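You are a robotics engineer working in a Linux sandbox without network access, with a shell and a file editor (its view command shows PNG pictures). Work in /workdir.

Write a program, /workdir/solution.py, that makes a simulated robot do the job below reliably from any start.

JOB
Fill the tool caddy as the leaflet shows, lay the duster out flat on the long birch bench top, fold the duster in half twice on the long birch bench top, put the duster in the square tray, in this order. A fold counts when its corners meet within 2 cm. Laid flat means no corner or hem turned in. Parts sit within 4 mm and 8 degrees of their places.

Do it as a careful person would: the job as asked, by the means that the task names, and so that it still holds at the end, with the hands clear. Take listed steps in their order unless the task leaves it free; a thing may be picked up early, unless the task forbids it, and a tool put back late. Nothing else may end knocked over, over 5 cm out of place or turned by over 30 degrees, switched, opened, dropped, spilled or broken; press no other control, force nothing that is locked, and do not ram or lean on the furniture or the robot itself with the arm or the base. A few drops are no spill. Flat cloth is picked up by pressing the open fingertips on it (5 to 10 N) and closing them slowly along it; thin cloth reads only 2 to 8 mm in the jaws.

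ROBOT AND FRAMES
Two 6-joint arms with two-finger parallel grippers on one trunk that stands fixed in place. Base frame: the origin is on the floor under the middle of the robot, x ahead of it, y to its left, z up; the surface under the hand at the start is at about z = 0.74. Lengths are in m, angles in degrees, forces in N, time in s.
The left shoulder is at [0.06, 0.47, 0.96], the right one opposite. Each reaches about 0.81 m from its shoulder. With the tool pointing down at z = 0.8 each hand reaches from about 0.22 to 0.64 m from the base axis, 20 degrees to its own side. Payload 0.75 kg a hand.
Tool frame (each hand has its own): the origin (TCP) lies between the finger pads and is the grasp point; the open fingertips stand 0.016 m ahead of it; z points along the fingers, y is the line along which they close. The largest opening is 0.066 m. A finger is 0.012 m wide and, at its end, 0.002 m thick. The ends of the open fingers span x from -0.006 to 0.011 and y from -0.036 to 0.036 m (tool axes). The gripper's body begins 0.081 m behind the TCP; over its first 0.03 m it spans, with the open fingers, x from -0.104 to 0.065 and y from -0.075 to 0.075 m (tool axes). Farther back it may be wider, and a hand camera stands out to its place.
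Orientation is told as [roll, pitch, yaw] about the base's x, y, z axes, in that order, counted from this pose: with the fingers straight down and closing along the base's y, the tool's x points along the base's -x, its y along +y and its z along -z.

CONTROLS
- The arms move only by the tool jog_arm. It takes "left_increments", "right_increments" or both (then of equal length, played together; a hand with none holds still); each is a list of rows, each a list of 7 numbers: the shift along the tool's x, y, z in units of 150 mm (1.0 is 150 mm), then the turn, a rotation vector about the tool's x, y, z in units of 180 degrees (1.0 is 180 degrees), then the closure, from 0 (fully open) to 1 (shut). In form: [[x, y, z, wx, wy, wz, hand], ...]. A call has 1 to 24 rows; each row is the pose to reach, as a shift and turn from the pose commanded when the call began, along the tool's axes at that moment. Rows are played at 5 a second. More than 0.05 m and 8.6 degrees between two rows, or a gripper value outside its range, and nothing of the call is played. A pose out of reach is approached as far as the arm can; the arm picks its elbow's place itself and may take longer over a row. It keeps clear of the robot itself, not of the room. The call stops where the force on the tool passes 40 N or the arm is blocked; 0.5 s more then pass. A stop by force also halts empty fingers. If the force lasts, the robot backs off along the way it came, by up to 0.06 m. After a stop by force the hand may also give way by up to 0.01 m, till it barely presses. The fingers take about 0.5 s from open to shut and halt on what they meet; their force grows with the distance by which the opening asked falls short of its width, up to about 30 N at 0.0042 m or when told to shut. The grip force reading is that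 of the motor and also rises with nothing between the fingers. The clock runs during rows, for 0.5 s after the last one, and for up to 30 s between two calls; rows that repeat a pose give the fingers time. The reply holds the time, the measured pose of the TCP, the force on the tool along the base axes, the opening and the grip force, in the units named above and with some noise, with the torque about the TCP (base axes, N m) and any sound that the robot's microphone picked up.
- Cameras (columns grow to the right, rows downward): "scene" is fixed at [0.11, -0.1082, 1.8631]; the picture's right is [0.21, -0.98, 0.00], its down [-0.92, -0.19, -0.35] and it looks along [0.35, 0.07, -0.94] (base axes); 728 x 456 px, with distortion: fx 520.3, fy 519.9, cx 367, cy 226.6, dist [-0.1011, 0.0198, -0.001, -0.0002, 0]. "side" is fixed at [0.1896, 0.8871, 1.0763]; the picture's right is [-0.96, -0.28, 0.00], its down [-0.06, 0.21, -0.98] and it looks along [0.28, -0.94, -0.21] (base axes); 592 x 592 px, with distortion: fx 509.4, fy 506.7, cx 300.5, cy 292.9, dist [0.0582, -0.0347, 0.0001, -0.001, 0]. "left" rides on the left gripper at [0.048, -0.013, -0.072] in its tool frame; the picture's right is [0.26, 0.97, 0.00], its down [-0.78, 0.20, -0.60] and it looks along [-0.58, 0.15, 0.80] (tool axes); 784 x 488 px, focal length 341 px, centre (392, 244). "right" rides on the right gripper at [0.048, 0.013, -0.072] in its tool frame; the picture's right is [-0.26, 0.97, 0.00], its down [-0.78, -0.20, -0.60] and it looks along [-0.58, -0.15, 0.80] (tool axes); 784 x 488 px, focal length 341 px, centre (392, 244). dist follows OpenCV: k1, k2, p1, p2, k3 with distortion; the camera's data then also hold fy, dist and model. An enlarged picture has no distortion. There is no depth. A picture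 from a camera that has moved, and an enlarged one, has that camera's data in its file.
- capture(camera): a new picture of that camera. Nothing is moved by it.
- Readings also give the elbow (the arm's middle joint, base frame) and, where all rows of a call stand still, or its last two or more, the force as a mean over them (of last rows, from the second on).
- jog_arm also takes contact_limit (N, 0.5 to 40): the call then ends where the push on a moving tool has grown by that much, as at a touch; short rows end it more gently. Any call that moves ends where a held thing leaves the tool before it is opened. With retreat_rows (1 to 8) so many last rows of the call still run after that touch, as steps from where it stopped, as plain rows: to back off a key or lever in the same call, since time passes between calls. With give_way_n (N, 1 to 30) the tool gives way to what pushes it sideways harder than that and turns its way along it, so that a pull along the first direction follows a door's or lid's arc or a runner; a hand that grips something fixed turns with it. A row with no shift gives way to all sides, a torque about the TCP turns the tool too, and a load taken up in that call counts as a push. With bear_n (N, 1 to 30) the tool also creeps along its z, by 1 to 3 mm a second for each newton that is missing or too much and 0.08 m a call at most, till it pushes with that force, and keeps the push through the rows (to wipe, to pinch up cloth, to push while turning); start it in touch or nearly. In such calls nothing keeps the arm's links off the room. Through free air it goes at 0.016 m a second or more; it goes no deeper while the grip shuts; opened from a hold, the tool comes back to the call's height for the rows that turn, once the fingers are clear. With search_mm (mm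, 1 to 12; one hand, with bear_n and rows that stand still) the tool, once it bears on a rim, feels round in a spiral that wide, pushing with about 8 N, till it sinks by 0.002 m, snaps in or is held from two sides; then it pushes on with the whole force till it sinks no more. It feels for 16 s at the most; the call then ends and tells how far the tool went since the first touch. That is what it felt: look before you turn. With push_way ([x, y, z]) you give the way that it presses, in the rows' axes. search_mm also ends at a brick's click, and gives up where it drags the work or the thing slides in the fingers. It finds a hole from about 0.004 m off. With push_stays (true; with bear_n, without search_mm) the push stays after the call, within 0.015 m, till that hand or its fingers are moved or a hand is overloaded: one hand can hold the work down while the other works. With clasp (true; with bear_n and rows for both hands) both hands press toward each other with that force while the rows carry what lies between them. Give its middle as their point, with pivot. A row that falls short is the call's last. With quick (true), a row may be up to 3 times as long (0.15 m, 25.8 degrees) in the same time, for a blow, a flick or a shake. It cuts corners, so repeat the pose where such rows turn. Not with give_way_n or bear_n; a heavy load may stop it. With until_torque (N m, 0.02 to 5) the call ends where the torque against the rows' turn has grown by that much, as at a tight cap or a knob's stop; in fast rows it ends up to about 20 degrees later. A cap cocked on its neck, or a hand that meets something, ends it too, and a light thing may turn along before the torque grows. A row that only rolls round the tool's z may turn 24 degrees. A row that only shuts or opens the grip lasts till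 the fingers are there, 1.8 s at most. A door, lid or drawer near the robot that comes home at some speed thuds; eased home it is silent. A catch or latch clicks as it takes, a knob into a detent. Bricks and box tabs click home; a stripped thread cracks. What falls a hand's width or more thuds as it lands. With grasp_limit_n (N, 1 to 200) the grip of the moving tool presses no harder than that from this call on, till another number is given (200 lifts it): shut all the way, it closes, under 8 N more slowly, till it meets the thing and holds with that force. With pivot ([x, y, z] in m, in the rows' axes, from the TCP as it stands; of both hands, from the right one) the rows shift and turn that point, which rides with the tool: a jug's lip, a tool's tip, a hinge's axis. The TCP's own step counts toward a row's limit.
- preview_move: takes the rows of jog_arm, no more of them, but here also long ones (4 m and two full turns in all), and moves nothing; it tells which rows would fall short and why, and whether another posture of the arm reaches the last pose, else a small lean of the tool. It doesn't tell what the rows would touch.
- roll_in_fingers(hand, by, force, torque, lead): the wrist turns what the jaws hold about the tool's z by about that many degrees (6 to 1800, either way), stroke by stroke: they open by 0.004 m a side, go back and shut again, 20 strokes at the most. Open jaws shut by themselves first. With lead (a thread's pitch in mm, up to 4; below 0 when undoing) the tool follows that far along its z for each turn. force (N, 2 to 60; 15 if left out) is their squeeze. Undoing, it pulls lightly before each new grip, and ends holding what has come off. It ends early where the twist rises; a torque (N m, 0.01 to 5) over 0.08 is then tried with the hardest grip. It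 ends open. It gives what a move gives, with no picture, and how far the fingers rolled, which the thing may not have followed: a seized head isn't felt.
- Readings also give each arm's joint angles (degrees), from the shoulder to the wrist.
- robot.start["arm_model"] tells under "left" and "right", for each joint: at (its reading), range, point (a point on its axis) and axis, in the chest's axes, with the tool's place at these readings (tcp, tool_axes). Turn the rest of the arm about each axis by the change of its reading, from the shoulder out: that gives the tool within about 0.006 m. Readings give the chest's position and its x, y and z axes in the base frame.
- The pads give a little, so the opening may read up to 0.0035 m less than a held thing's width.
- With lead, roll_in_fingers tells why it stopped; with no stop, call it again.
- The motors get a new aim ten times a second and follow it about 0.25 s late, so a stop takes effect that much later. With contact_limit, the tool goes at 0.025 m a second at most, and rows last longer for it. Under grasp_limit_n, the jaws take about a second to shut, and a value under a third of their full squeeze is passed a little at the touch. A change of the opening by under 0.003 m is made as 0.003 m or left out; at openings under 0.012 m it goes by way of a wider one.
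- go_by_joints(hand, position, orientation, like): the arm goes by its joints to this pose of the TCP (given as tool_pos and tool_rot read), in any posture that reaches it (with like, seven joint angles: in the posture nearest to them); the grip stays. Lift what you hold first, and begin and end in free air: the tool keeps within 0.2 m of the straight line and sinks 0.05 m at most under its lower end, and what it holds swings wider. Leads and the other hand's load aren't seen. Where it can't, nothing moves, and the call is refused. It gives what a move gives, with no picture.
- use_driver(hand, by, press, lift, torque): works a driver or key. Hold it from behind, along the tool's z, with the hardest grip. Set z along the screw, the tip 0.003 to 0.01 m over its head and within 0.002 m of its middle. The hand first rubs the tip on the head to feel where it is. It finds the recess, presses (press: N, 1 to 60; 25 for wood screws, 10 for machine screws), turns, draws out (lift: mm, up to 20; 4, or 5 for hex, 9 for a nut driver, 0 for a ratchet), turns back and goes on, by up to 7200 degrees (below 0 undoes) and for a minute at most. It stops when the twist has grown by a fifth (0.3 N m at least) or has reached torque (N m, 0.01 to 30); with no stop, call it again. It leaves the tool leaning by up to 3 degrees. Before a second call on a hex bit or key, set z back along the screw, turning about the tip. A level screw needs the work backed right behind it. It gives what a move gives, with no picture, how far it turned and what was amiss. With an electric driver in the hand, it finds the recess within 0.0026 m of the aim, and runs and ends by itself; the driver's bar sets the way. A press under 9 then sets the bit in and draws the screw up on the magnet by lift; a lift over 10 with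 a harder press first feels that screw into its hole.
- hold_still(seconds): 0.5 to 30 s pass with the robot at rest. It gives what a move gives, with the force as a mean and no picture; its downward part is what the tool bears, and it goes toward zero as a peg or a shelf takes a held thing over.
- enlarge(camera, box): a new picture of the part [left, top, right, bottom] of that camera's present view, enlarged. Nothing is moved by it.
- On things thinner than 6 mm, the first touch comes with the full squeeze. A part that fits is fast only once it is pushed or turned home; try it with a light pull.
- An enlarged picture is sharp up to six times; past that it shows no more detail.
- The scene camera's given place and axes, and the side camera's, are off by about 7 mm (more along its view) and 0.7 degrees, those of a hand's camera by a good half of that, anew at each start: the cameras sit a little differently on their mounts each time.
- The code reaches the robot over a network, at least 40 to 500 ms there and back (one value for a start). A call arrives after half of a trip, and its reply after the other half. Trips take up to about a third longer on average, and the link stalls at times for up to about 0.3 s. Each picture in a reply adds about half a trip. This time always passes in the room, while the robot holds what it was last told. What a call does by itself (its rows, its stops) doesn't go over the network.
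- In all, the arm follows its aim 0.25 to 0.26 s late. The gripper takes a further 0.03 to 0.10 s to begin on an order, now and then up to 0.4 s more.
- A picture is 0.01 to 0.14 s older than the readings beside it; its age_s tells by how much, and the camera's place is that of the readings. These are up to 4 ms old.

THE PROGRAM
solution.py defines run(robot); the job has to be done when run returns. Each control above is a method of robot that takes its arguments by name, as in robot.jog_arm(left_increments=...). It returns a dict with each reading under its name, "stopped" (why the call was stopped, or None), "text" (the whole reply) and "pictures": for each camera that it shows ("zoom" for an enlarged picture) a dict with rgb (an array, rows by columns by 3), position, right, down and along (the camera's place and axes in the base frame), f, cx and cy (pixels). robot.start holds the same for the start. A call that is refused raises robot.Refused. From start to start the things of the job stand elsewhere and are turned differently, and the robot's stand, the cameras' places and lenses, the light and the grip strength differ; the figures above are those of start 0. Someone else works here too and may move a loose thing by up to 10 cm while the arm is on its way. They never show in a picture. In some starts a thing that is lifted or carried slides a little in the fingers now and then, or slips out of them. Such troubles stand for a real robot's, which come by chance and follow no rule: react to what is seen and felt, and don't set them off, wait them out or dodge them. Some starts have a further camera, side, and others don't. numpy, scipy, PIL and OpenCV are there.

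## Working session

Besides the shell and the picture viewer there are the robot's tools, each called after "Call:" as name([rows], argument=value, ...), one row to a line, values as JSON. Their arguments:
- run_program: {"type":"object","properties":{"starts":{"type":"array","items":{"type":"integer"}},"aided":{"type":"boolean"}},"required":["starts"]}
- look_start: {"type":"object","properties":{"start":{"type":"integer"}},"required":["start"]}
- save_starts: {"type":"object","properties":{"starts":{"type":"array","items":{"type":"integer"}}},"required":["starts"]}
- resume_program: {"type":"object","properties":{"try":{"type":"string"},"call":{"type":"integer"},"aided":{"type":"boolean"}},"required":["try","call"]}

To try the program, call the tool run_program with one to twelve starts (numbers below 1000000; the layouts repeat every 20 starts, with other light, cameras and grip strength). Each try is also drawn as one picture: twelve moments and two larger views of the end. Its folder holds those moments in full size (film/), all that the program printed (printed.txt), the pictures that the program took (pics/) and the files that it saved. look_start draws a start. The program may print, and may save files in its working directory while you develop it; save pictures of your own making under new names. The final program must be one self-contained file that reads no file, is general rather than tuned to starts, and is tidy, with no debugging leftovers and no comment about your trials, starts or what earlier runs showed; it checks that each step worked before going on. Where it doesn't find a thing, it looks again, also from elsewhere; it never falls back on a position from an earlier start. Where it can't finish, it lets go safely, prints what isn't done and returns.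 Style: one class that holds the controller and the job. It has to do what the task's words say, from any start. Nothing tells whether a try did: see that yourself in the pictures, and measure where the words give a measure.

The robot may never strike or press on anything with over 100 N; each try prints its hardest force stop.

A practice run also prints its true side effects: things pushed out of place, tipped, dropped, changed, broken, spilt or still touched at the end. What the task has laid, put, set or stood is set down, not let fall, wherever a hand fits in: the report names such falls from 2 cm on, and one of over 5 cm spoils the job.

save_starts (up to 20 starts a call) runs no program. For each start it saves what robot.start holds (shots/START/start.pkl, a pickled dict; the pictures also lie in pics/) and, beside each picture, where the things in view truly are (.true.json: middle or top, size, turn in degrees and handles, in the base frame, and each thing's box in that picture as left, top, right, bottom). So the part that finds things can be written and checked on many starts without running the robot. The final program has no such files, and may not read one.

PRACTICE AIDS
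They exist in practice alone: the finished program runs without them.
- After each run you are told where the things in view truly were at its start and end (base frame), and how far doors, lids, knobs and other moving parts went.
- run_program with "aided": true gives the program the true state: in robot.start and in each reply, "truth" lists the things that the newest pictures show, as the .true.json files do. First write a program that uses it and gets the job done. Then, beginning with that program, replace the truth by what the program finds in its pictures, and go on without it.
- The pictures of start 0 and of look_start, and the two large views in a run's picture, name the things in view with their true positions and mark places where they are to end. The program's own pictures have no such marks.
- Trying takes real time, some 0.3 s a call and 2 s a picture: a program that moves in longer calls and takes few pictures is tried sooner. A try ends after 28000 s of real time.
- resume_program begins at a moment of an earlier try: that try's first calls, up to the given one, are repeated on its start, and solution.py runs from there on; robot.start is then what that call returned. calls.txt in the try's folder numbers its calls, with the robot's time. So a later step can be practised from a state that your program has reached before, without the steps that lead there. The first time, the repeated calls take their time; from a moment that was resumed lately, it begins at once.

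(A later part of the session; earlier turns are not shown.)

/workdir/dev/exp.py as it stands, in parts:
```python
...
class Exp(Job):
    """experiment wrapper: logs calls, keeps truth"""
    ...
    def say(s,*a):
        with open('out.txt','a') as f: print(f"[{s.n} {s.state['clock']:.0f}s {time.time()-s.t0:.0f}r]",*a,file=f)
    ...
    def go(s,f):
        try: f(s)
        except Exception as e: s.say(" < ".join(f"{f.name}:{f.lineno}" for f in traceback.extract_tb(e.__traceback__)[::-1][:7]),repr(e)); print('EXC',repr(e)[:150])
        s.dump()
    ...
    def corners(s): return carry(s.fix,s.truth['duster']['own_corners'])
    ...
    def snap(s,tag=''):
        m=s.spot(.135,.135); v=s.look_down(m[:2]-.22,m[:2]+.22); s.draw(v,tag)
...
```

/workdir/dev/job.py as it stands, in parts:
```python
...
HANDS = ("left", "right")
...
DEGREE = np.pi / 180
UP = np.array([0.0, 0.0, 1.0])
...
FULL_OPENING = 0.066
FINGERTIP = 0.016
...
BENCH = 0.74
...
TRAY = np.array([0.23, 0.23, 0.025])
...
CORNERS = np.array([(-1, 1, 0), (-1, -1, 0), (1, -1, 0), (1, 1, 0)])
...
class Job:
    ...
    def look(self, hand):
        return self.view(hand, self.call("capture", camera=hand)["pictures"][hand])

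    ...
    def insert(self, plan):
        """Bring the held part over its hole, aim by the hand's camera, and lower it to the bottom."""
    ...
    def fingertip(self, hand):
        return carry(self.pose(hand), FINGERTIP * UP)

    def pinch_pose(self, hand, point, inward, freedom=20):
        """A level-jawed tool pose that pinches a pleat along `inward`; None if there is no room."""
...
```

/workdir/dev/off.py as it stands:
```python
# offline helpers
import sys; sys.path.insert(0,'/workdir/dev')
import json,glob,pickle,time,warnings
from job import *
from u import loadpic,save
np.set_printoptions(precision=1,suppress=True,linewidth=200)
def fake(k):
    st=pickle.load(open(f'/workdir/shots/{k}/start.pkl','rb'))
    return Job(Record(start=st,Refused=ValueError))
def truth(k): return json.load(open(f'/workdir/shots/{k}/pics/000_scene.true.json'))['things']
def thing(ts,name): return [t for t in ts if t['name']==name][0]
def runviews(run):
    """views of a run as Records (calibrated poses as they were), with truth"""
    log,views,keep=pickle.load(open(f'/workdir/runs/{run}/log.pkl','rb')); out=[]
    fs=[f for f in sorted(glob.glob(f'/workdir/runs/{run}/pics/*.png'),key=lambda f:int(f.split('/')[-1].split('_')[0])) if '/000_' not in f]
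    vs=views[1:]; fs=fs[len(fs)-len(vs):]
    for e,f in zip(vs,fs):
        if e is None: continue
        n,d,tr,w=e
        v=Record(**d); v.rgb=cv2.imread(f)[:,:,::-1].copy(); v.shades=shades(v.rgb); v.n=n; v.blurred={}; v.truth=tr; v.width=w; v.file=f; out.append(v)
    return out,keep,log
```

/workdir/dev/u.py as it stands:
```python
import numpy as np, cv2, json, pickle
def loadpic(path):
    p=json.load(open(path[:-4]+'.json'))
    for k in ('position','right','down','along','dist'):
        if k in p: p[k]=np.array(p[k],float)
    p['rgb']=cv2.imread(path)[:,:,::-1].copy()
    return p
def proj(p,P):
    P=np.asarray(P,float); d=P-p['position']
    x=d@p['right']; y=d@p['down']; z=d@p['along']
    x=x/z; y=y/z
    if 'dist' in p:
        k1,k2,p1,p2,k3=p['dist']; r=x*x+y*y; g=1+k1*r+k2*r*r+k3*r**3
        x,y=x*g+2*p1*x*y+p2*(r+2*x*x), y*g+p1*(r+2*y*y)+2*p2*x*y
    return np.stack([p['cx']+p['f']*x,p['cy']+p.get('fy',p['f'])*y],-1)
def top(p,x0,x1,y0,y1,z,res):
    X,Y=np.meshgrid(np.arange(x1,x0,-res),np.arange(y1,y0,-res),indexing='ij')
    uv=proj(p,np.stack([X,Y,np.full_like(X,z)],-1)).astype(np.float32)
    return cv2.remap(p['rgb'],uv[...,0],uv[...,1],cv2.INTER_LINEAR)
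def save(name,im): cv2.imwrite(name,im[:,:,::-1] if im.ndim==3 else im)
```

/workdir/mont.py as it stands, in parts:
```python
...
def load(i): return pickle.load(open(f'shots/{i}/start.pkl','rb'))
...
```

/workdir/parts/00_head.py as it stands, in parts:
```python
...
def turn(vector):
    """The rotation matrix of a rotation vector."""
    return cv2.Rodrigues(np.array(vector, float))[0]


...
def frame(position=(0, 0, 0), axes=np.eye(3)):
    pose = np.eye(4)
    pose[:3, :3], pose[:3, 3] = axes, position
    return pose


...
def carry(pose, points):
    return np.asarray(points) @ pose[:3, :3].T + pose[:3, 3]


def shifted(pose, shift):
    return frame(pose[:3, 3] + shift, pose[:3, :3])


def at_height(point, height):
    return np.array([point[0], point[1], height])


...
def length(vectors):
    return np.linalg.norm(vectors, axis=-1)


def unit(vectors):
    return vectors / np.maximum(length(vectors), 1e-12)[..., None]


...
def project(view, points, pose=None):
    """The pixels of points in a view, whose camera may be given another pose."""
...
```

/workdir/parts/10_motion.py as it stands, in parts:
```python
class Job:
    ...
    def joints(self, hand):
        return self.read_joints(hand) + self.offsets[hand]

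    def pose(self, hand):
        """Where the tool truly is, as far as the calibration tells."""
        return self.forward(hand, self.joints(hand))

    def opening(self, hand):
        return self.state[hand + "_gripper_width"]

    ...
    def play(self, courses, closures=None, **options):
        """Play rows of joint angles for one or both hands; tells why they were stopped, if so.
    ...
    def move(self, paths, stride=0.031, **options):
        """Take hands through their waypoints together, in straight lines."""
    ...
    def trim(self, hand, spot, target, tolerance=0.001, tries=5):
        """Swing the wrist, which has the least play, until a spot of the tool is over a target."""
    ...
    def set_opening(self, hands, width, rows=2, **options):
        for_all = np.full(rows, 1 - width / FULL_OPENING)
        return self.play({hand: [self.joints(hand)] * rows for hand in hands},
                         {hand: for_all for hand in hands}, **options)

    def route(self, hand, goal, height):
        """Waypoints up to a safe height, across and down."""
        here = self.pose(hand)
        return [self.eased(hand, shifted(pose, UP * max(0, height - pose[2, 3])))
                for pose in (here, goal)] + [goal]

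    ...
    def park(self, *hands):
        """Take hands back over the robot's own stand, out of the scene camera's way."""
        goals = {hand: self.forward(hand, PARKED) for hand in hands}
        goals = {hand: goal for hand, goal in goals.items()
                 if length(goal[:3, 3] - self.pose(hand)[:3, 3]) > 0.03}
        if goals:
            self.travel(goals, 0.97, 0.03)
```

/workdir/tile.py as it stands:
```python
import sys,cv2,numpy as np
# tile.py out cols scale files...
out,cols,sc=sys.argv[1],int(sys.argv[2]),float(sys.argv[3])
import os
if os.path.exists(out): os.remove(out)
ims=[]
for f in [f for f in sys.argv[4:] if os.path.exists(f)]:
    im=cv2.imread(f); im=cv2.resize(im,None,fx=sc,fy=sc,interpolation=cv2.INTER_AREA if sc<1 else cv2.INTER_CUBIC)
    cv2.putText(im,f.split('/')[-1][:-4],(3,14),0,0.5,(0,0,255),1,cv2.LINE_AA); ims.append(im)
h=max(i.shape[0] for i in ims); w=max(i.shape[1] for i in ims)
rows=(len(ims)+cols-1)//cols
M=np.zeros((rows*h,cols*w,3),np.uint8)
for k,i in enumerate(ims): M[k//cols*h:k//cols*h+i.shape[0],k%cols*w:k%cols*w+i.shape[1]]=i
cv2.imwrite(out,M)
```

Call:
run_program(starts=[0,1,4,7,9,13,15,19], aided=true)

```text
start 0: the program ran to its end; ended at 321 s after 132 calls; force stops 0; side effects: none; picture: runs/019_start0/film.png
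truly, at the start (base frame, m): parts tube middle [0.394, 0.044, 0.783], turned 16.0 degrees; parts tube middle [0.456, 0.061, 0.783], turned 40.0 degrees; parts tube middle [0.456, 0.205, 0.783], turned 17.0 degrees; parts tube middle [0.387, 0.169, 0.783], turned -112.0 degrees; gear oil dropper middle [0.342, 0.16, 0.789], turned -168.0 degrees; round pin punch middle [0.43, 0.13, 0.791], turned -90.0 degrees; duster middle [0.494, -0.188, 0.756], its own corners [[0.578, -0.139, 0.741], [0.59, -0.223, 0.748], [0.405, -0.196, 0.741], [0.432, -0.128, 0.741]], 27% lying open; long birch bench top top [0.67, -0.16, 0.74], turned -90.0 degrees; square tray top [0.413, -0.469, 0.744], turned -93.0 degrees; tool caddy middle [0.535, 0.13, 0.766], turned -90.0 degrees; caddy board middle [0.45, 0.13, 0.744], turned -90.0 degrees
truly, at the end (base frame, m): parts tube middle [0.394, 0.044, 0.783], turned 16.0 degrees; parts tube middle [0.456, 0.061, 0.783], turned 42.0 degrees; parts tube middle [0.456, 0.205, 0.783], turned 17.0 degrees; parts tube middle [0.387, 0.169, 0.783], turned -112.0 degrees; gear oil dropper middle [0.342, 0.16, 0.789], turned -168.0 degrees; round pin punch middle [0.43, 0.13, 0.791], turned -90.0 degrees; duster middle [0.421, -0.125, 0.743], its own corners [[0.565, -0.271, 0.747], [0.272, -0.26, 0.742], [0.336, -0.022, 0.745], [0.554, 0.004, 0.742]], 89% lying open; long birch bench top top [0.67, -0.16, 0.74], turned -90.0 degrees; square tray top [0.413, -0.469, 0.744], turned -93.0 degrees

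start 1: the program ran to its end; ended at 276 s after 106 calls; force stops 3, the hardest at 49 N; side effects: none; picture: runs/019_start1/film.png
truly, at the start (base frame, m): parts tube middle [0.434, 0.011, 0.783], turned -151.0 degrees; parts tube middle [0.343, -0.004, 0.783], turned -90.0 degrees; parts tube middle [0.396, 0.151, 0.783], turned -112.0 degrees; parts tube middle [0.347, 0.077, 0.783], turned -90.0 degrees; gear oil dropper middle [0.441, 0.16, 0.789], turned -109.0 degrees; round pin punch middle [0.43, 0.08, 0.791], turned -90.0 degrees; duster middle [0.527, -0.223, 0.756], its own corners [[0.594, -0.164, 0.741], [0.623, -0.238, 0.744], [0.456, -0.223, 0.741], [0.489, -0.136, 0.741]], 26% lying open; long birch bench top top [0.67, -0.21, 0.74], turned -90.0 degrees; square tray top [0.397, -0.528, 0.744], turned -92.0 degrees; caddy board middle [0.45, 0.08, 0.744], turned -90.0 degrees; tool caddy middle [0.535, 0.08, 0.766], turned -90.0 degrees
truly, at the end (base frame, m): parts tube middle [0.434, 0.011, 0.783], turned -151.0 degrees; parts tube middle [0.343, -0.004, 0.783], turned -90.0 degrees; parts tube middle [0.396, 0.151, 0.783], turned -112.0 degrees; parts tube middle [0.347, 0.077, 0.783], turned -90.0 degrees; gear oil dropper middle [0.441, 0.16, 0.789], turned -109.0 degrees; round pin punch middle [0.43, 0.08, 0.791], turned -90.0 degrees; duster middle [0.362, -0.234, 0.749], its own corners [[0.488, -0.222, 0.747], [0.488, -0.134, 0.741], [0.345, -0.263, 0.743], [0.314, -0.345, 0.779]], 36% lying open; long birch bench top top [0.67, -0.21, 0.74], turned -90.0 degrees; square tray top [0.397, -0.528, 0.744], turned -92.0 degrees

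start 4: the program ran to its end; ended at 310 s after 140 calls; force stops 0; side effects: none; picture: runs/019_start4/film.png
truly, at the start (base frame, m): parts tube middle [0.405, 0.023, 0.783], turned -36.0 degrees; parts tube middle [0.351, 0.062, 0.783], turned 54.0 degrees; parts tube middle [0.3, 0.126, 0.783], turned -140.0 degrees; parts tube middle [0.406, 0.171, 0.783], turned -21.0 degrees; gear oil dropper middle [0.312, 0.194, 0.789], turned 117.0 degrees; round pin punch middle [0.38, 0.13, 0.791], turned -90.0 degrees; duster middle [0.465, -0.205, 0.756], its own corners [[0.542, -0.164, 0.741], [0.552, -0.248, 0.743], [0.377, -0.19, 0.741], [0.427, -0.111, 0.741]], 26% lying open; long birch bench top top [0.62, -0.16, 0.74], turned -90.0 degrees; square tray top [0.38, -0.457, 0.744], turned -95.0 degrees; caddy board middle [0.4, 0.13, 0.744], turned -90.0 degrees; tool caddy middle [0.485, 0.13, 0.766], turned -90.0 degrees
truly, at the end (base frame, m): parts tube middle [0.405, 0.023, 0.783], turned -36.0 degrees; parts tube middle [0.351, 0.062, 0.783], turned 54.0 degrees; parts tube middle [0.3, 0.126, 0.783], turned -140.0 degrees; parts tube middle [0.406, 0.171, 0.783], turned -21.0 degrees; gear oil dropper middle [0.312, 0.194, 0.789], turned 117.0 degrees; round pin punch middle [0.38, 0.13, 0.791], turned -90.0 degrees; duster middle [0.387, -0.323, 0.756], its own corners [[0.572, -0.33, 0.742], [0.392, -0.355, 0.756], [0.305, -0.319, 0.758], [0.478, -0.387, 0.746]], 31% lying open; long birch bench top top [0.62, -0.16, 0.74], turned -90.0 degrees; square tray top [0.38, -0.458, 0.744], turned -95.0 degrees; caddy board middle [0.4, 0.13, 0.744], turned -90.0 degrees

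start 7: the program ran to its end; ended at 269 s after 119 calls; force stops 0; side effects: none; picture: runs/019_start7/film.png
truly, at the start (base frame, m): parts tube middle [0.443, 0.181, 0.783], turned -153.0 degrees; parts tube middle [0.352, 0.246, 0.783], turned -158.0 degrees; parts tube middle [0.395, 0.219, 0.783], turned -91.0 degrees; parts tube middle [0.331, 0.319, 0.783], turned -7.0 degrees; gear oil dropper middle [0.426, 0.307, 0.789], turned 170.0 degrees; round pin punch middle [0.43, 0.23, 0.791], turned -90.0 degrees; duster middle [0.395, -0.046, 0.755], its own corners [[0.454, 0.007, 0.741], [0.491, -0.063, 0.749], [0.304, -0.065, 0.741], [0.346, 0.037, 0.741]], 27% lying open; long birch bench top top [0.67, -0.06, 0.74], turned -90.0 degrees; square tray top [0.403, -0.341, 0.744], turned -84.0 degrees; caddy board middle [0.45, 0.23, 0.744], turned -90.0 degrees; tool caddy middle [0.535, 0.23, 0.766], turned -90.0 degrees; square tray middle [0.403, -0.341, 0.752], turned -84.0 degrees
truly, at the end (base frame, m): parts tube middle [0.443, 0.181, 0.783], turned -153.0 degrees; parts tube middle [0.352, 0.246, 0.783], turned -158.0 degrees; parts tube middle [0.395, 0.219, 0.783], turned -91.0 degrees; parts tube middle [0.331, 0.319, 0.783], turned -7.0 degrees; gear oil dropper middle [0.426, 0.307, 0.789], turned 170.0 degrees; round pin punch middle [0.43, 0.23, 0.791], turned -90.0 degrees; duster middle [0.414, -0.08, 0.743], its own corners [[0.575, 0.043, 0.745], [0.331, 0.081, 0.751], [0.327, -0.197, 0.76], [0.517, -0.22, 0.781]], 80% lying open; long birch bench top top [0.67, -0.06, 0.74], turned -90.0 degrees; square tray top [0.403, -0.341, 0.744], turned -84.0 degrees; square tray middle [0.403, -0.341, 0.752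], turned -84.0 degrees

start 9: the program ran to its end; ended at 228 s after 108 calls; force stops 1, the hardest at 40 N; side effects: none; picture: runs/019_start9/film.png
truly, at the start (base frame, m): parts tube middle [0.403, 0.04, 0.783], turned 117.0 degrees; parts tube middle [0.352, -0.028, 0.783], turned 76.0 degrees; parts tube middle [0.428, 0.165, 0.783], turned -90.0 degrees; parts tube middle [0.362, 0.103, 0.783], turned -80.0 degrees; gear oil dropper middle [0.345, 0.16, 0.789], turned -90.0 degrees; round pin punch middle [0.43, 0.08, 0.791], turned -90.0 degrees; duster middle [0.467, -0.222, 0.756], its own corners [[0.545, -0.196, 0.741], [0.555, -0.277, 0.752], [0.388, -0.206, 0.741], [0.409, -0.164, 0.742]], 24% lying open; long birch bench top top [0.67, -0.21, 0.74], turned -90.0 degrees; square tray top [0.421, -0.509, 0.744], turned -84.0 degrees; caddy board middle [0.45, 0.08, 0.744], turned -90.0 degrees; tool caddy middle [0.535, 0.08, 0.766], turned -90.0 degrees
truly, at the end (base frame, m): parts tube middle [0.403, 0.04, 0.783], turned 117.0 degrees; parts tube middle [0.353, -0.027, 0.783], turned 75.0 degrees; parts tube middle [0.428, 0.165, 0.783], turned -90.0 degrees; parts tube middle [0.362, 0.103, 0.783], turned -80.0 degrees; gear oil dropper middle [0.345, 0.16, 0.789], turned -90.0 degrees; round pin punch middle [0.43, 0.08, 0.791], turned -90.0 degrees; duster middle [0.422, -0.385, 0.761], its own corners [[0.4, -0.433, 0.745], [0.304, -0.427, 0.764], [0.453, -0.394, 0.745], [0.445, -0.37, 0.76]], 32% lying open; long birch bench top top [0.67, -0.21, 0.74], turned -90.0 degrees; square tray top [0.437, -0.502, 0.744], turned -85.0 degrees

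start 13: the program ran to its end; ended at 288 s after 112 calls; force stops 1, the hardest at 40 N; side effects: none; picture: runs/019_start13/film.png
truly, at the start (base frame, m): parts tube middle [0.44, 0.104, 0.783], turned -70.0 degrees; parts tube middle [0.365, 0.061, 0.783], turned -9.0 degrees; parts tube middle [0.455, 0.221, 0.783], turned 105.0 degrees; parts tube middle [0.365, 0.106, 0.783], turned 90.0 degrees; gear oil dropper middle [0.34, 0.234, 0.789], turned 2.0 degrees; round pin punch middle [0.43, 0.18, 0.791], turned -90.0 degrees; duster middle [0.424, -0.133, 0.758], its own corners [[0.506, -0.075, 0.741], [0.517, -0.162, 0.748], [0.333, -0.16, 0.743], [0.399, -0.049, 0.741]], 27% lying open; long birch bench top top [0.67, -0.11, 0.74], turned -90.0 degrees; square tray top [0.425, -0.406, 0.744], turned -85.0 degrees; caddy board middle [0.45, 0.18, 0.744], turned -90.0 degrees; tool caddy middle [0.535, 0.18, 0.766], turned -90.0 degrees; square tray middle [0.425, -0.406, 0.752], turned -85.0 degrees
truly, at the end (base frame, m): parts tube middle [0.44, 0.104, 0.783], turned -70.0 degrees; parts tube middle [0.365, 0.061, 0.783], turned -9.0 degrees; parts tube middle [0.455, 0.221, 0.783], turned 105.0 degrees; parts tube middle [0.365, 0.106, 0.783], turned 90.0 degrees; gear oil dropper middle [0.34, 0.234, 0.789], turned 2.0 degrees; round pin punch middle [0.43, 0.18, 0.791], turned -90.0 degrees; duster middle [0.381, -0.304, 0.76], its own corners [[0.358, -0.371, 0.745], [0.287, -0.301, 0.749], [0.457, -0.406, 0.745], [0.48, -0.345, 0.757]], 27% lying open; long birch bench top top [0.67, -0.11, 0.74], turned -90.0 degrees; square tray top [0.438, -0.4, 0.744], turned -85.0 degrees

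start 15: the program ran to its end; ended at 251 s after 103 calls; force stops 0; side effects: none; picture: runs/019_start15/film.png
truly, at the start (base frame, m): parts tube middle [0.342, 0.026, 0.783], turned 41.0 degrees; parts tube middle [0.408, 0.056, 0.783], turned 52.0 degrees; parts tube middle [0.397, 0.187, 0.783], turned 45.0 degrees; parts tube middle [0.336, 0.124, 0.783], turned -142.0 degrees; gear oil dropper middle [0.306, 0.189, 0.789], turned 144.0 degrees; round pin punch middle [0.38, 0.13, 0.791], turned -90.0 degrees; duster middle [0.373, -0.152, 0.756], its own corners [[0.437, -0.13, 0.741], [0.472, -0.191, 0.754], [0.26, -0.169, 0.741], [0.294, -0.119, 0.746]], 25% lying open; long birch bench top top [0.62, -0.16, 0.74], turned -90.0 degrees; square tray top [0.384, -0.467, 0.744], turned -90.0 degrees; tool caddy middle [0.485, 0.13, 0.766], turned -90.0 degrees; caddy board middle [0.4, 0.13, 0.744], turned -90.0 degrees
truly, at the end (base frame, m): parts tube middle [0.342, 0.026, 0.783], turned 41.0 degrees; parts tube middle [0.408, 0.056, 0.783], turned 52.0 degrees; parts tube middle [0.397, 0.187, 0.783], turned 45.0 degrees; parts tube middle [0.336, 0.124, 0.783], turned -142.0 degrees; gear oil dropper middle [0.306, 0.189, 0.789], turned 144.0 degrees; round pin punch middle [0.38, 0.13, 0.791], turned -90.0 degrees; duster middle [0.365, -0.356, 0.762], its own corners [[0.344, -0.263, 0.741], [0.328, -0.405, 0.752], [0.381, -0.333, 0.751], [0.365, -0.373, 0.793]], 28% lying open; long birch bench top top [0.62, -0.16, 0.74], turned -90.0 degrees; square tray top [0.384, -0.467, 0.744], turned -90.0 degrees; caddy board middle [0.4, 0.13, 0.744], turned -90.0 degrees

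start 19: the program ran to its end; ended at 303 s after 121 calls; force stops 0; side effects: none; picture: runs/019_start19/film.png
truly, at the start (base frame, m): parts tube middle [0.397, 0.016, 0.783], turned 26.0 degrees; parts tube middle [0.404, 0.069, 0.783], turned -34.0 degrees; parts tube middle [0.395, 0.198, 0.783], turned 137.0 degrees; parts tube middle [0.321, 0.124, 0.783], turned 44.0 degrees; gear oil dropper middle [0.309, 0.176, 0.789], turned -42.0 degrees; round pin punch middle [0.38, 0.13, 0.791], turned -90.0 degrees; duster middle [0.441, -0.182, 0.757], its own corners [[0.494, -0.121, 0.741], [0.535, -0.186, 0.743], [0.351, -0.224, 0.741], [0.398, -0.108, 0.741]], 27% lying open; long birch bench top top [0.62, -0.16, 0.74], turned -90.0 degrees; square tray top [0.373, -0.478, 0.744], turned -92.0 degrees; caddy board middle [0.4, 0.13, 0.744], turned -90.0 degrees; tool caddy middle [0.485, 0.13, 0.766], turned -90.0 degrees
truly, at the end (base frame, m): parts tube middle [0.397, 0.016, 0.783], turned 26.0 degrees; parts tube middle [0.404, 0.069, 0.783], turned -34.0 degrees; parts tube middle [0.395, 0.198, 0.783], turned 137.0 degrees; parts tube middle [0.321, 0.124, 0.783], turned 44.0 degrees; gear oil dropper middle [0.309, 0.176, 0.789], turned -42.0 degrees; round pin punch middle [0.38, 0.13, 0.791], turned -90.0 degrees; duster middle [0.387, -0.173, 0.745], its own corners [[0.534, -0.293, 0.744], [0.518, -0.028, 0.75], [0.298, -0.19, 0.741], [0.246, -0.309, 0.741]], 71% lying open; long birch bench top top [0.62, -0.16, 0.74], turned -90.0 degrees; square tray top [0.373, -0.478, 0.744], turned -92.0 degrees; caddy board middle [0.4, 0.13, 0.744], turned -90.0 degrees
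```

```bash
cd /workdir && cat > grid.py <<'E'
import sys,glob,cv2,numpy as np,os
# grid.py run scale [pattern] [starts,comma] [first:last]: one row per start, its sNNN pictures
run,sc=sys.argv[1],float(sys.argv[2]); pat=sys.argv[3] if len(sys.argv)>3 else 'see'
ds=sorted(glob.glob(f'/workdir/runs/{run}_*'),key=lambda d:int(d.split('start')[1]))
if len(sys.argv)>4 and sys.argv[4]: ds=[d for d in ds if d.split('start')[1] in sys.argv[4].split(',')]
sl=slice(*[int(x) if x else None for x in sys.argv[5].split(':')]) if len(sys.argv)>5 else slice(None)
rows=[]
for d in ds:
    ims=[]
    for f in sorted(glob.glob(f'{d}/s[0-9]*{pat}*.png'),key=lambda f:int(f.split('/s')[-1].split('_')[0]))[sl]:
        im=cv2.resize(cv2.imread(f),None,fx=sc,fy=sc,interpolation=cv2.INTER_AREA); cv2.putText(im,d.split('start')[1]+' '+f.split('/')[-1][1:-4].replace('_see',''),(3,13),0,.45,(0,0,0),1,cv2.LINE_AA); ims.append(im)
    if ims: rows.append(ims)
if max(map(len,rows))<=3 and len(rows)>2: rows=[[r[i] for r in rows if i<len(r)] for i in range(max(map(len,rows)))]
h=max(i.shape[0] for r in rows for i in r); w=max(i.shape[1] for r in rows for i in r)
M=np.zeros((len(rows)*h,max(map(len,rows))*w,3),np.uint8)
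for a,r in enumerate(rows):
    for b,i in enumerate(r): M[a*h:a*h+i.shape[0],b*w:b*w+i.shape[1]]=i
if os.path.exists('/workdir/v/a.png'): os.remove('/workdir/v/a.png')
cv2.imwrite('/workdir/v/a.png',M); print(M.shape)
E
python grid.py 019 0.5 see; for d in runs/019_*; do echo $d $(grep -h -o -E "flip [0-9]+|kite 0\.[0-9]{3}|shoulder 0\.[0-9]{3}" $d/out.txt) $(grep "pinch" $d/out.txt | awk '{print $NF}'); grep -E "STOP|Error" $d/out.txt | cut -c1-150; done
```

```text
(1680, 1170, 3)
runs/019_start0 flip 0 kite 0.388 shoulder 0.279 1.2 1.6 1.6 1.8 1.4 1.6 2.4 2.0
runs/019_start1 flip 0 kite 0.378 shoulder 0.240 2.0 0.0 2.0 2.2 2.2 0.0
[92 246s 393r] STOP stopped in row 12 (right hand): the force on the tool passed its limit at 49 N (the readings are from after the stop) (hand on the
[93 249s 401r] STOP stopped in row 12 (right hand): the force on the tool passed its limit at 41 N (the readings are from after the stop) (hand on the
[96 254s 409r] STOP stopped in row 9 (right hand): the force on the tool passed its limit at 40 N (the readings are from after the stop) (hand on the 
runs/019_start13 flip 0 kite 0.379 shoulder 0.326 8.0 1.5 2.0 1.5
[68 160s 196r] STOP stopped in row 6 (right hand): the force on the tool passed its limit at 40 N (the readings are from after the stop); the commande
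[97 254s 403r] STOP stopped in row 1 (left hand): the held thing left the tool; the commanded pose is now the measured one
runs/019_start15 flip 180 kite 0.325 shoulder 0.266 1.3 0.0 2.3 2.1
[86 217s 332r] STOP stopped in row 1 (left hand): the held thing left the tool; the commanded pose is now the measured one
runs/019_start19 flip 0 kite 0.370 shoulder 0.292 8.5 0.7 1.7 1.7 1.4 2.0 0.0
[69 170s 209r] STOP stopped in row 12 (left hand): the held thing left the tool; the commanded pose is now the measured one
runs/019_start4 flip 0 kite 0.332 shoulder 0.246 1.8 2.0 1.8 4.2 2.3 0.0 3.0 3.2
[127 289s 545r] STOP stopped in row 1 (left hand): the held thing left the tool; the commanded pose is now the measured one
runs/019_start7 flip 0 kite 0.346 shoulder 0.273 8.3 0.0 1.5 1.9 1.9 8.5 2.0
[70 145s 178r] STOP stopped in row 12 (left hand): the held thing left the tool; the commanded pose is now the measured one
runs/019_start9 flip 0 kite 0.358 shoulder 0.297 1.6 1.6 2.3 2.3
[46 78s 93r] STOP stopped in row 10 (right hand): the held thing left the tool; the commanded pose is now the measured one
[63 119s 163r] STOP stopped in row 6 (right hand): the force on the tool passed its limit at 40 N (the readings are from after the stop); the commande
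[92 200s 328r] STOP stopped in row 1 (left hand): the held thing left the tool; the commanded pose is now the measured one
```

View /workdir/v/a.png

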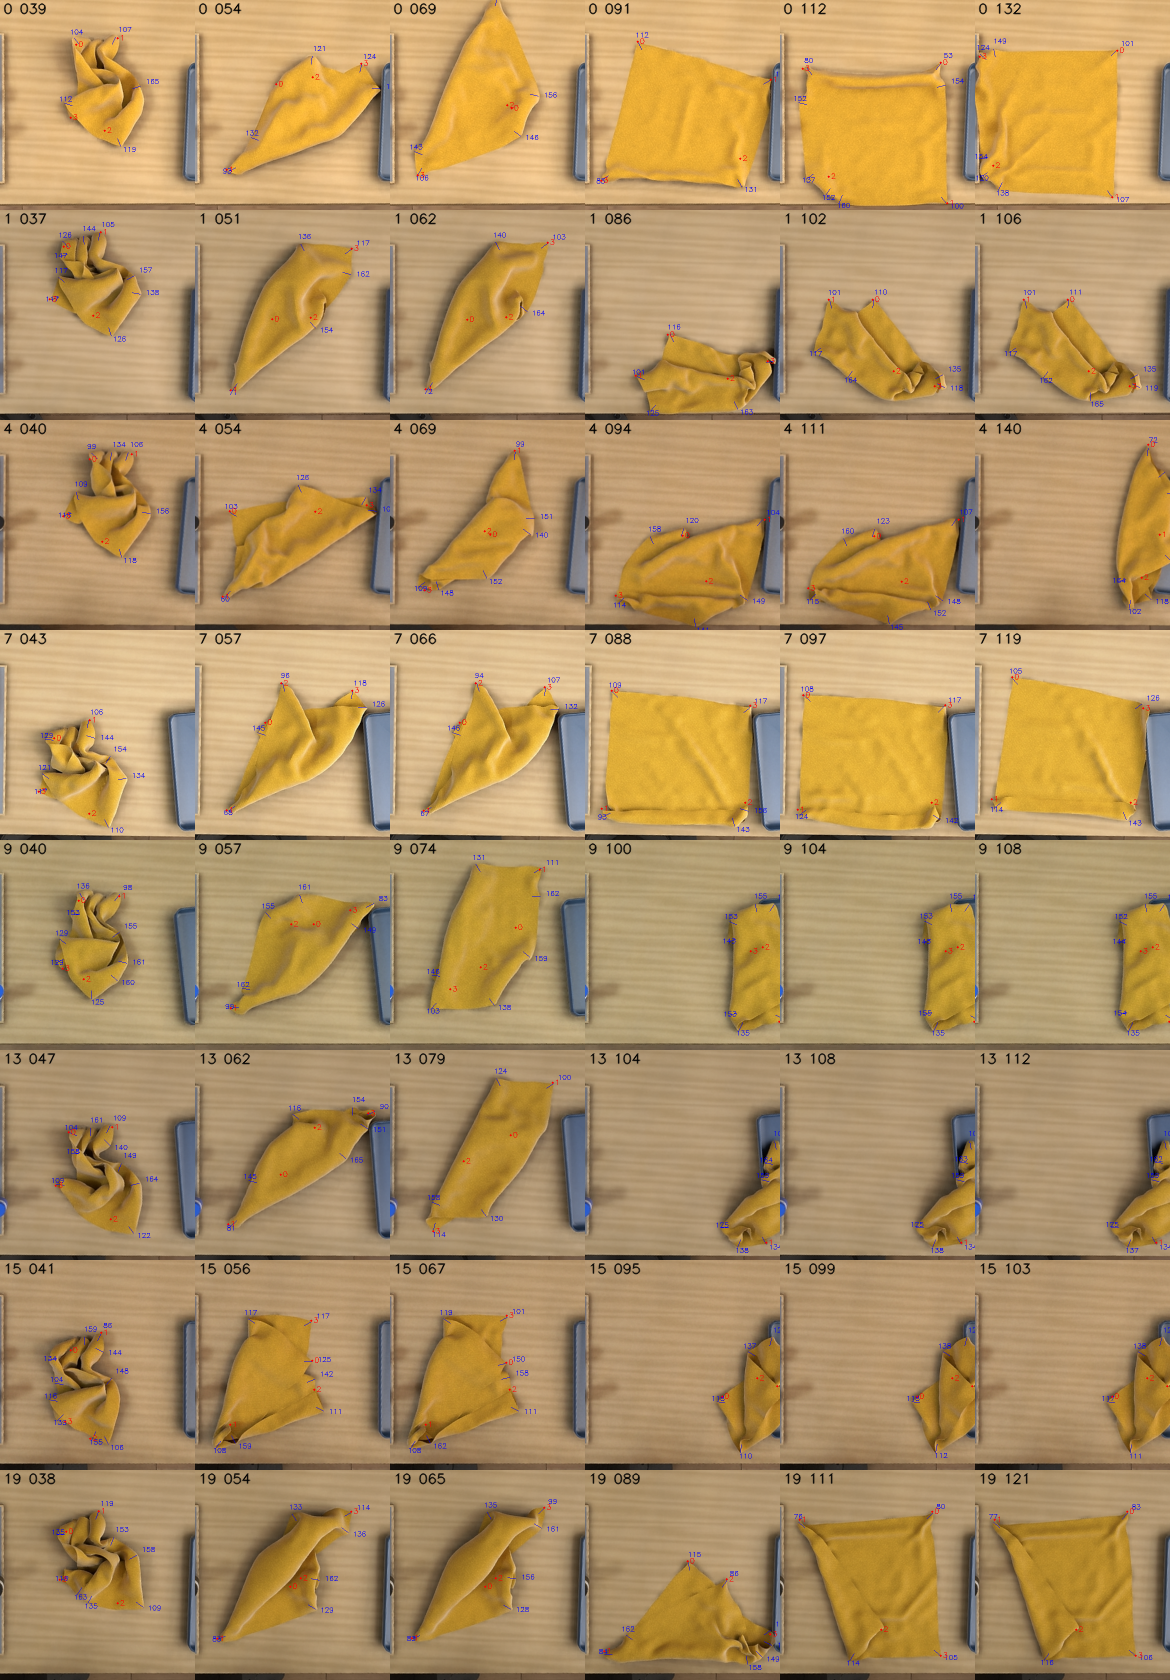

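```bash
cd /workdir && grep -h MARK runs/019_start0/out.txt runs/019_start7/out.txt; grep -h "stretch" runs/019_start13/out.txt runs/019_start15/out.txt runs/019_start0/out.txt | cut -c1-60 | tr '\n' ';'; python - <<'E'
import sys; sys.path.insert(0,'/workdir/dev')
from off import *
for r in ('019_start0','019_start7','019_start19'):
    log,views,keep=pickle.load(open(f'/workdir/runs/{r}/log.pkl','rb'))
    for e in views[-4:]:
        c=np.array(thing(e[2],'duster')['own_corners']); print(r,e[0],(length(c-np.roll(c,-1,0))*1000).round(),(length(c[:2]-c[2:])*1000).round(),thing(e[2],'duster')['lies_open'])
E
cat > solution.py <<'E'
import sys; sys.path.insert(0,'/workdir/dev')
from exp import *
def shot(s,h,tag):
    v=s.look(h); u=project(v,s.fingertip(h)).astype(int); im=v.rgb[max(0,u[1]-170):u[1]+110,u[0]-170:u[0]+170]; cv2.imwrite(f's{s.n:03d}_h_{tag}.png',im[:,:,::-1])
def test(s,h,k,inset,width,rot=0):
    s.park(*HANDS); s.snap('pre'); C=s.corners(); p=at_height(C[k],BENCH); inw=unit(unit(at_height(C[k-1]-p,0))+unit(at_height(C[(k+1)%4]-p,0)))
    point=p+inset*inw; low=s.pinch_pose(h,point,turn(rot*DEGREE*UP)@inw)
    s.closure[h]=1-width/FULL_OPENING
    s.move({h:s.route(h,shifted(low,.05*UP),.87)}); s.move({h:shifted(low,.012*UP)},stride=.015); s.trim(h,FINGERTIP*UP,point,.002,2)
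    s.move({h:shifted(s.pose(h),UP*(BENCH-.003-s.fingertip(h)[2]))},stride=.008)
    s.play({h:[s.joints(h)]*5},bear_n=6,push_way=(-low[2,:3]).tolist()); shot(s,h,f'{inset}_{width}_open'); a=s.fingertip(h)
    cl=np.r_[np.linspace(s.closure[h],1,9),1]
    if s.play({h:[s.joints(h)]*len(cl)},{h:cl},bear_n=6,push_way=(-low[2,:3]).tolist()): s.set_opening([h],0,3)
    shot(s,h,'shut'); w=s.opening(h); b=s.fingertip(h)
    s.move({h:shifted(s.pose(h),.06*UP)},stride=.009); shot(s,h,'up')
    s.say('TEST',inset,width,rot,'open at',(a-point)*1000,'shut at',(b-point)*1000,'w',w*1000,s.opening(h)*1000,'corner-tip',(s.corners()[k]-s.fingertip(h))*1000)
    s.move({h:shifted(low,.008*UP)},stride=.009); s.set_opening([h],.04,3); s.move({h:shifted(low,.04*UP)}); shot(s,h,'rel')
def main(s):
    for inset,width,rot in ((.017,.04,0),(.022,.025,0),(.03,.04,0),(.035,.03,90)): test(s,'right',0,inset,width,rot)
    s.park(*HANDS); s.snap('end')
def run(robot): Exp(robot,'/workdir/runs/019_start0/lay1.pkl').go(main)
E
```

```text
[38 60s 70r] MARK cal
[69 149s 231r] MARK kite
[91 202s 334r] MARK lay1
[112 258s 430r] MARK lay2
[132 321s 535r] MARK lay3
[42 67s 70r] MARK cal
[66 134s 169r] MARK kite
[88 191s 289r] MARK lay1
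[97 217s 319r] MARK lay2
[119 269s 413r] MARK lay3
[93 248s 391r] stretch 0.307 0.309 -3.2;[94 249s 393r] stretch 0.322 0.32 -4.1;[95 250s 396r] stretch 0.337 0.334 -0.6;[96 252s 398r] stretch 0.352 0.346 4.4;[97 254s 403r] stretch 0.367 0.379 1.6;[80 210s 314r] stretch 0.249 0.25 10.7;[81 211s 316r] stretch 0.264 0.262 -2.9;[82 212s 319r] stretch 0.279 0.275 6.1;[83 213s 321r] stretch 0.294 0.285 0.1;[84 215s 326r] stretch 0.309 0.303 10.1;[85 216s 328r] stretch 0.324 0.314 15.9;[86 217s 332r] stretch 0.339 0.363 -2.5;[87 218s 334r] stretch 0.354 0.35 -0.4;[88 220s 336r] stretch 0.369 0.367 8.2;[82 185s 303r] stretch 0.256 0.256 0.0;[83 186s 305r] stretch 0.271 0.265 0.4;[84 187s 308r] stretch 0.286 0.274 -0.2;[85 188s 310r] stretch 0.301 0.281 5.0;[105 242s 403r] stretch 0.26 0.257 9.1;[106 243s 405r] stretch 0.275 0.262 9.5;[125 301s 504r] stretch 0.218 0.213 5.3;[126 302s 506r] stretch 0.233 0.219 15.1;019_start0 69 [224. 217. 227. 231.] [ 15. 391.] 0.54
019_start0 91 [277. 169. 281. 288.] [311. 394.] 0.82
019_start0 112 [281. 243. 222. 276.] [320. 395.] 0.85
019_start0 132 [293. 246. 220. 275.] [338. 386.] 0.89
019_start7 66 [190. 276. 138. 184.] [ 86. 346.] 0.38
019_start7 88 [237. 287. 195. 278.] [349. 361.] 0.82
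019_start7 97 [229. 268. 197. 285.] [335. 361.] 0.83
019_start7 119 [247. 278. 193. 272.] [345. 355.] 0.8
019_start19 65 [180. 207. 171. 197.] [ 28. 373.] 0.4
019_start19 89 [246. 285. 145. 222.] [ 86. 336.] 0.43
019_start19 111 [266. 273. 130. 288.] [258. 391.] 0.71
019_start19 121 [266. 273. 130. 288.] [258. 391.] 0.71
```

Call:
resume_program(try="runs/019_start0", call=91, aided=true)

```text
start 0: the program ran to its end; ended at 327 s after 65 calls; force stops 0; side effects: none; picture: runs/020_start0/film.png
truly, at the start (base frame, m): parts tube middle [0.394, 0.044, 0.783], turned 16.0 degrees; parts tube middle [0.456, 0.061, 0.783], turned 40.0 degrees; parts tube middle [0.456, 0.205, 0.783], turned 17.0 degrees; parts tube middle [0.387, 0.169, 0.783], turned -112.0 degrees; gear oil dropper middle [0.342, 0.16, 0.789], turned -168.0 degrees; round pin punch middle [0.43, 0.13, 0.791], turned -90.0 degrees; duster middle [0.494, -0.188, 0.756], its own corners [[0.578, -0.139, 0.741], [0.59, -0.223, 0.748], [0.405, -0.196, 0.741], [0.432, -0.128, 0.741]], 27% lying open; long birch bench top top [0.67, -0.16, 0.74], turned -90.0 degrees; square tray top [0.413, -0.469, 0.744], turned -93.0 degrees; tool caddy middle [0.535, 0.13, 0.766], turned -90.0 degrees; caddy board middle [0.45, 0.13, 0.744], turned -90.0 degrees
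truly, at the end (base frame, m): parts tube middle [0.394, 0.044, 0.783], turned 16.0 degrees; parts tube middle [0.456, 0.061, 0.783], turned 40.0 degrees; parts tube middle [0.456, 0.205, 0.783], turned 17.0 degrees; parts tube middle [0.387, 0.169, 0.783], turned -112.0 degrees; gear oil dropper middle [0.342, 0.16, 0.789], turned -168.0 degrees; round pin punch middle [0.43, 0.13, 0.791], turned -90.0 degrees; duster middle [0.466, -0.183, 0.744], its own corners [[0.621, -0.103, 0.741], [0.557, -0.332, 0.741], [0.352, -0.286, 0.741], [0.396, -0.01, 0.741]], 73% lying open; long birch bench top top [0.67, -0.16, 0.74], turned -90.0 degrees; square tray top [0.413, -0.469, 0.744], turned -93.0 degrees
```

```bash
cd /workdir && grep -E "TEST|STOP|Error" runs/020_start0/out.txt | cut -c1-220; python tile.py v/a.png 5 0.8 $(ls runs/020_start0/s[0-9]*.png | sort -t s -k4 -V)
```

```text
[102 221s 25r] TEST 0.017 0.04 0 open at [4.8 4.6 2.5] shut at [9.5 6.5 2.8] w 1.8 1.8 corner-tip [12.6  5.4 10.1]
[118 249s 55r] TEST 0.022 0.025 0 open at [2.8 0.8 2.3] shut at [4.5 6.  2.5] w 2.0 2.0 corner-tip [21.7 -0.7 11.9]
[133 280s 91r] TEST 0.03 0.04 0 open at [3.5 2.4 2.3] shut at [7.7 3.1 2.4] w 2.0 2.0 corner-tip [28.6  0.9  6.1]
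[150 316s 145r] TEST 0.035 0.03 90 open at [3.5 2.2 3.6] shut at [10.5  2.5  3.8] w 2.4 2.4 corner-tip [ 7.3 12.8 23.1]
```

View /workdir/v/a.png

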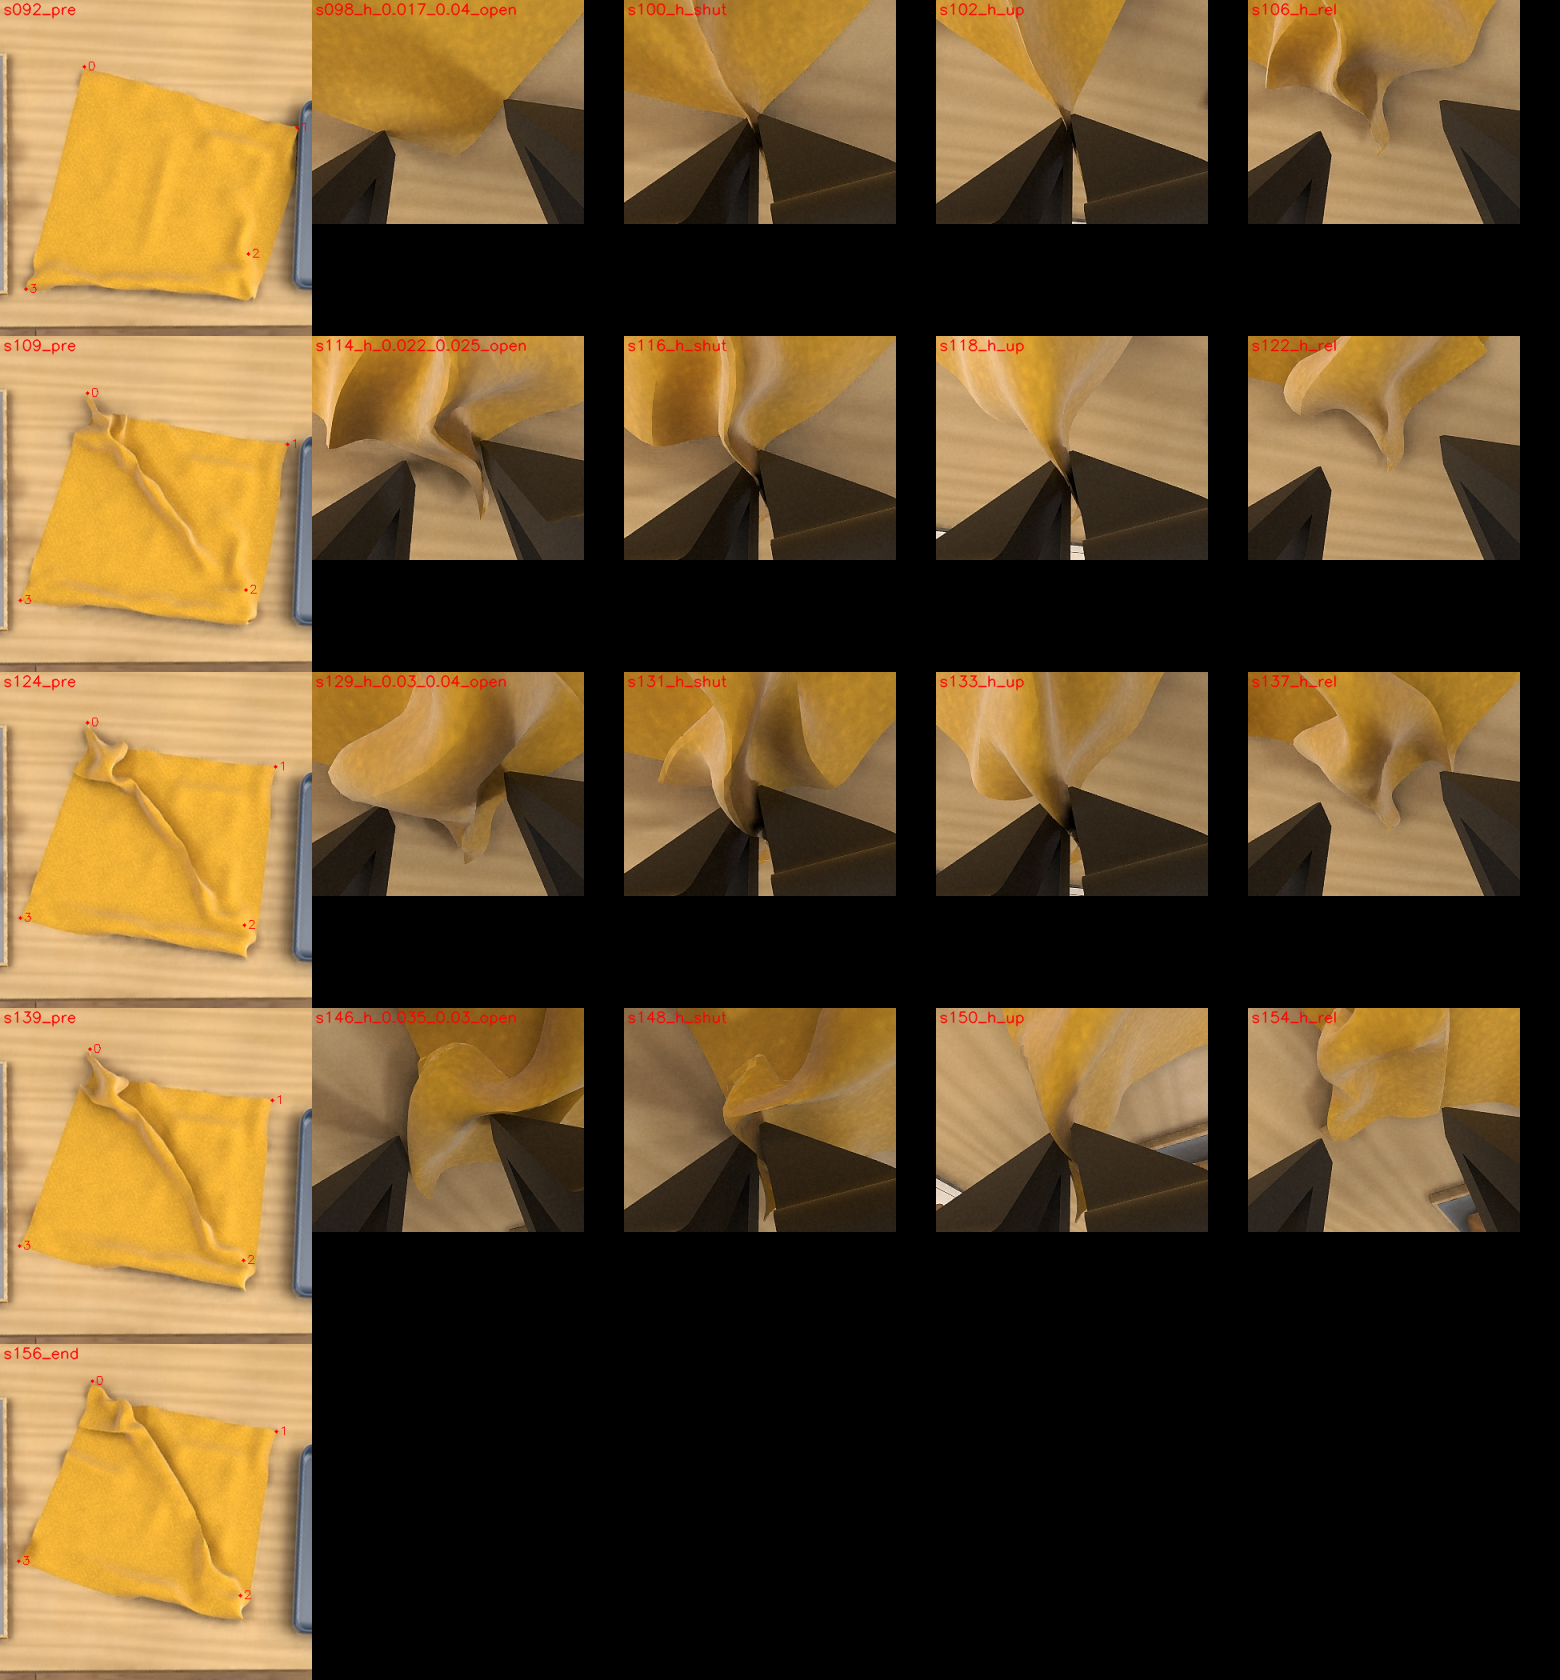

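```bash
cd /workdir && cat runs/019_*/out.txt | grep -E "\] see" | awk '{print $5*0.27^2/$7, $7}' | sort -k2 -n | tail -8 | awk '{printf "%.4f(%s) ", sqrt($1), $2}'; python - <<'E'
import sys; sys.path.insert(0,'/workdir/dev')
from off import *
for k in range(20):
    t=truth(k); b=thing(t,'caddy board'); tr=thing(t,'square tray'); P=frame(tr.get('top') or tr['centre'],turn(np.radians(tr['yaw']+90)*UP)); c=carry(P,CORNERS*TRAY/2)-[b['centre'][0]-.15,b['centre'][1]-.125,0]
    print(k,(c[[0,3],:2]*1000).round().astype(int).tolist(),end='; ')
print(thing(t,'long birch bench top'),thing(t,'caddy board'),tr)
E
```

```text
0.2954(0.71) 0.2954(0.71) 0.2973(0.8) 0.2952(0.82) 0.2967(0.82) 0.2978(0.83) 0.2929(0.85) 0.2960(0.89) 0 [[4, -353], [234, -365]]; 1 [[-14, -364], [216, -372]]; 2 [[13, -351], [243, -339]]; 3 [[-3, -356], [225, -324]]; 4 [[25, -337], [255, -357]]; 5 [[16, -342], [246, -330]]; 6 [[32, -327], [262, -347]]; 7 [[-23, -344], [205, -320]]; 8 [[6, -324], [236, -340]]; 9 [[-5, -362], [223, -338]]; 10 [[4, -358], [234, -338]]; 11 [[-12, -354], [216, -318]]; 12 [[21, -362], [251, -362]]; 13 [[0, -356], [230, -336]]; 14 [[6, -331], [236, -331]]; 15 [[19, -357], [249, -357]]; 16 [[15, -344], [245, -328]]; 17 [[33, -334], [263, -338]]; 18 [[-17, -332], [213, -340]]; 19 [[12, -364], [242, -372]]; {'name': 'long birch bench top', 'top': [0.62, -0.16, 0.74], 'size': [1.4, 0.8], 'yaw': -90.0} {'name': 'caddy board', 'centre': [0.4, 0.13, 0.744], 'size': [0.25, 0.3, 0.009], 'yaw': -90.0, 'tilt': 0, 'foot_top_z': [0.74, 0.749], 'box': [371, 173, 486, 298]} {'name': 'square tray', 'top': [0.373, -0.478, 0.744], 'size': [0.216, 0.216], 'yaw': -92.0}
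```

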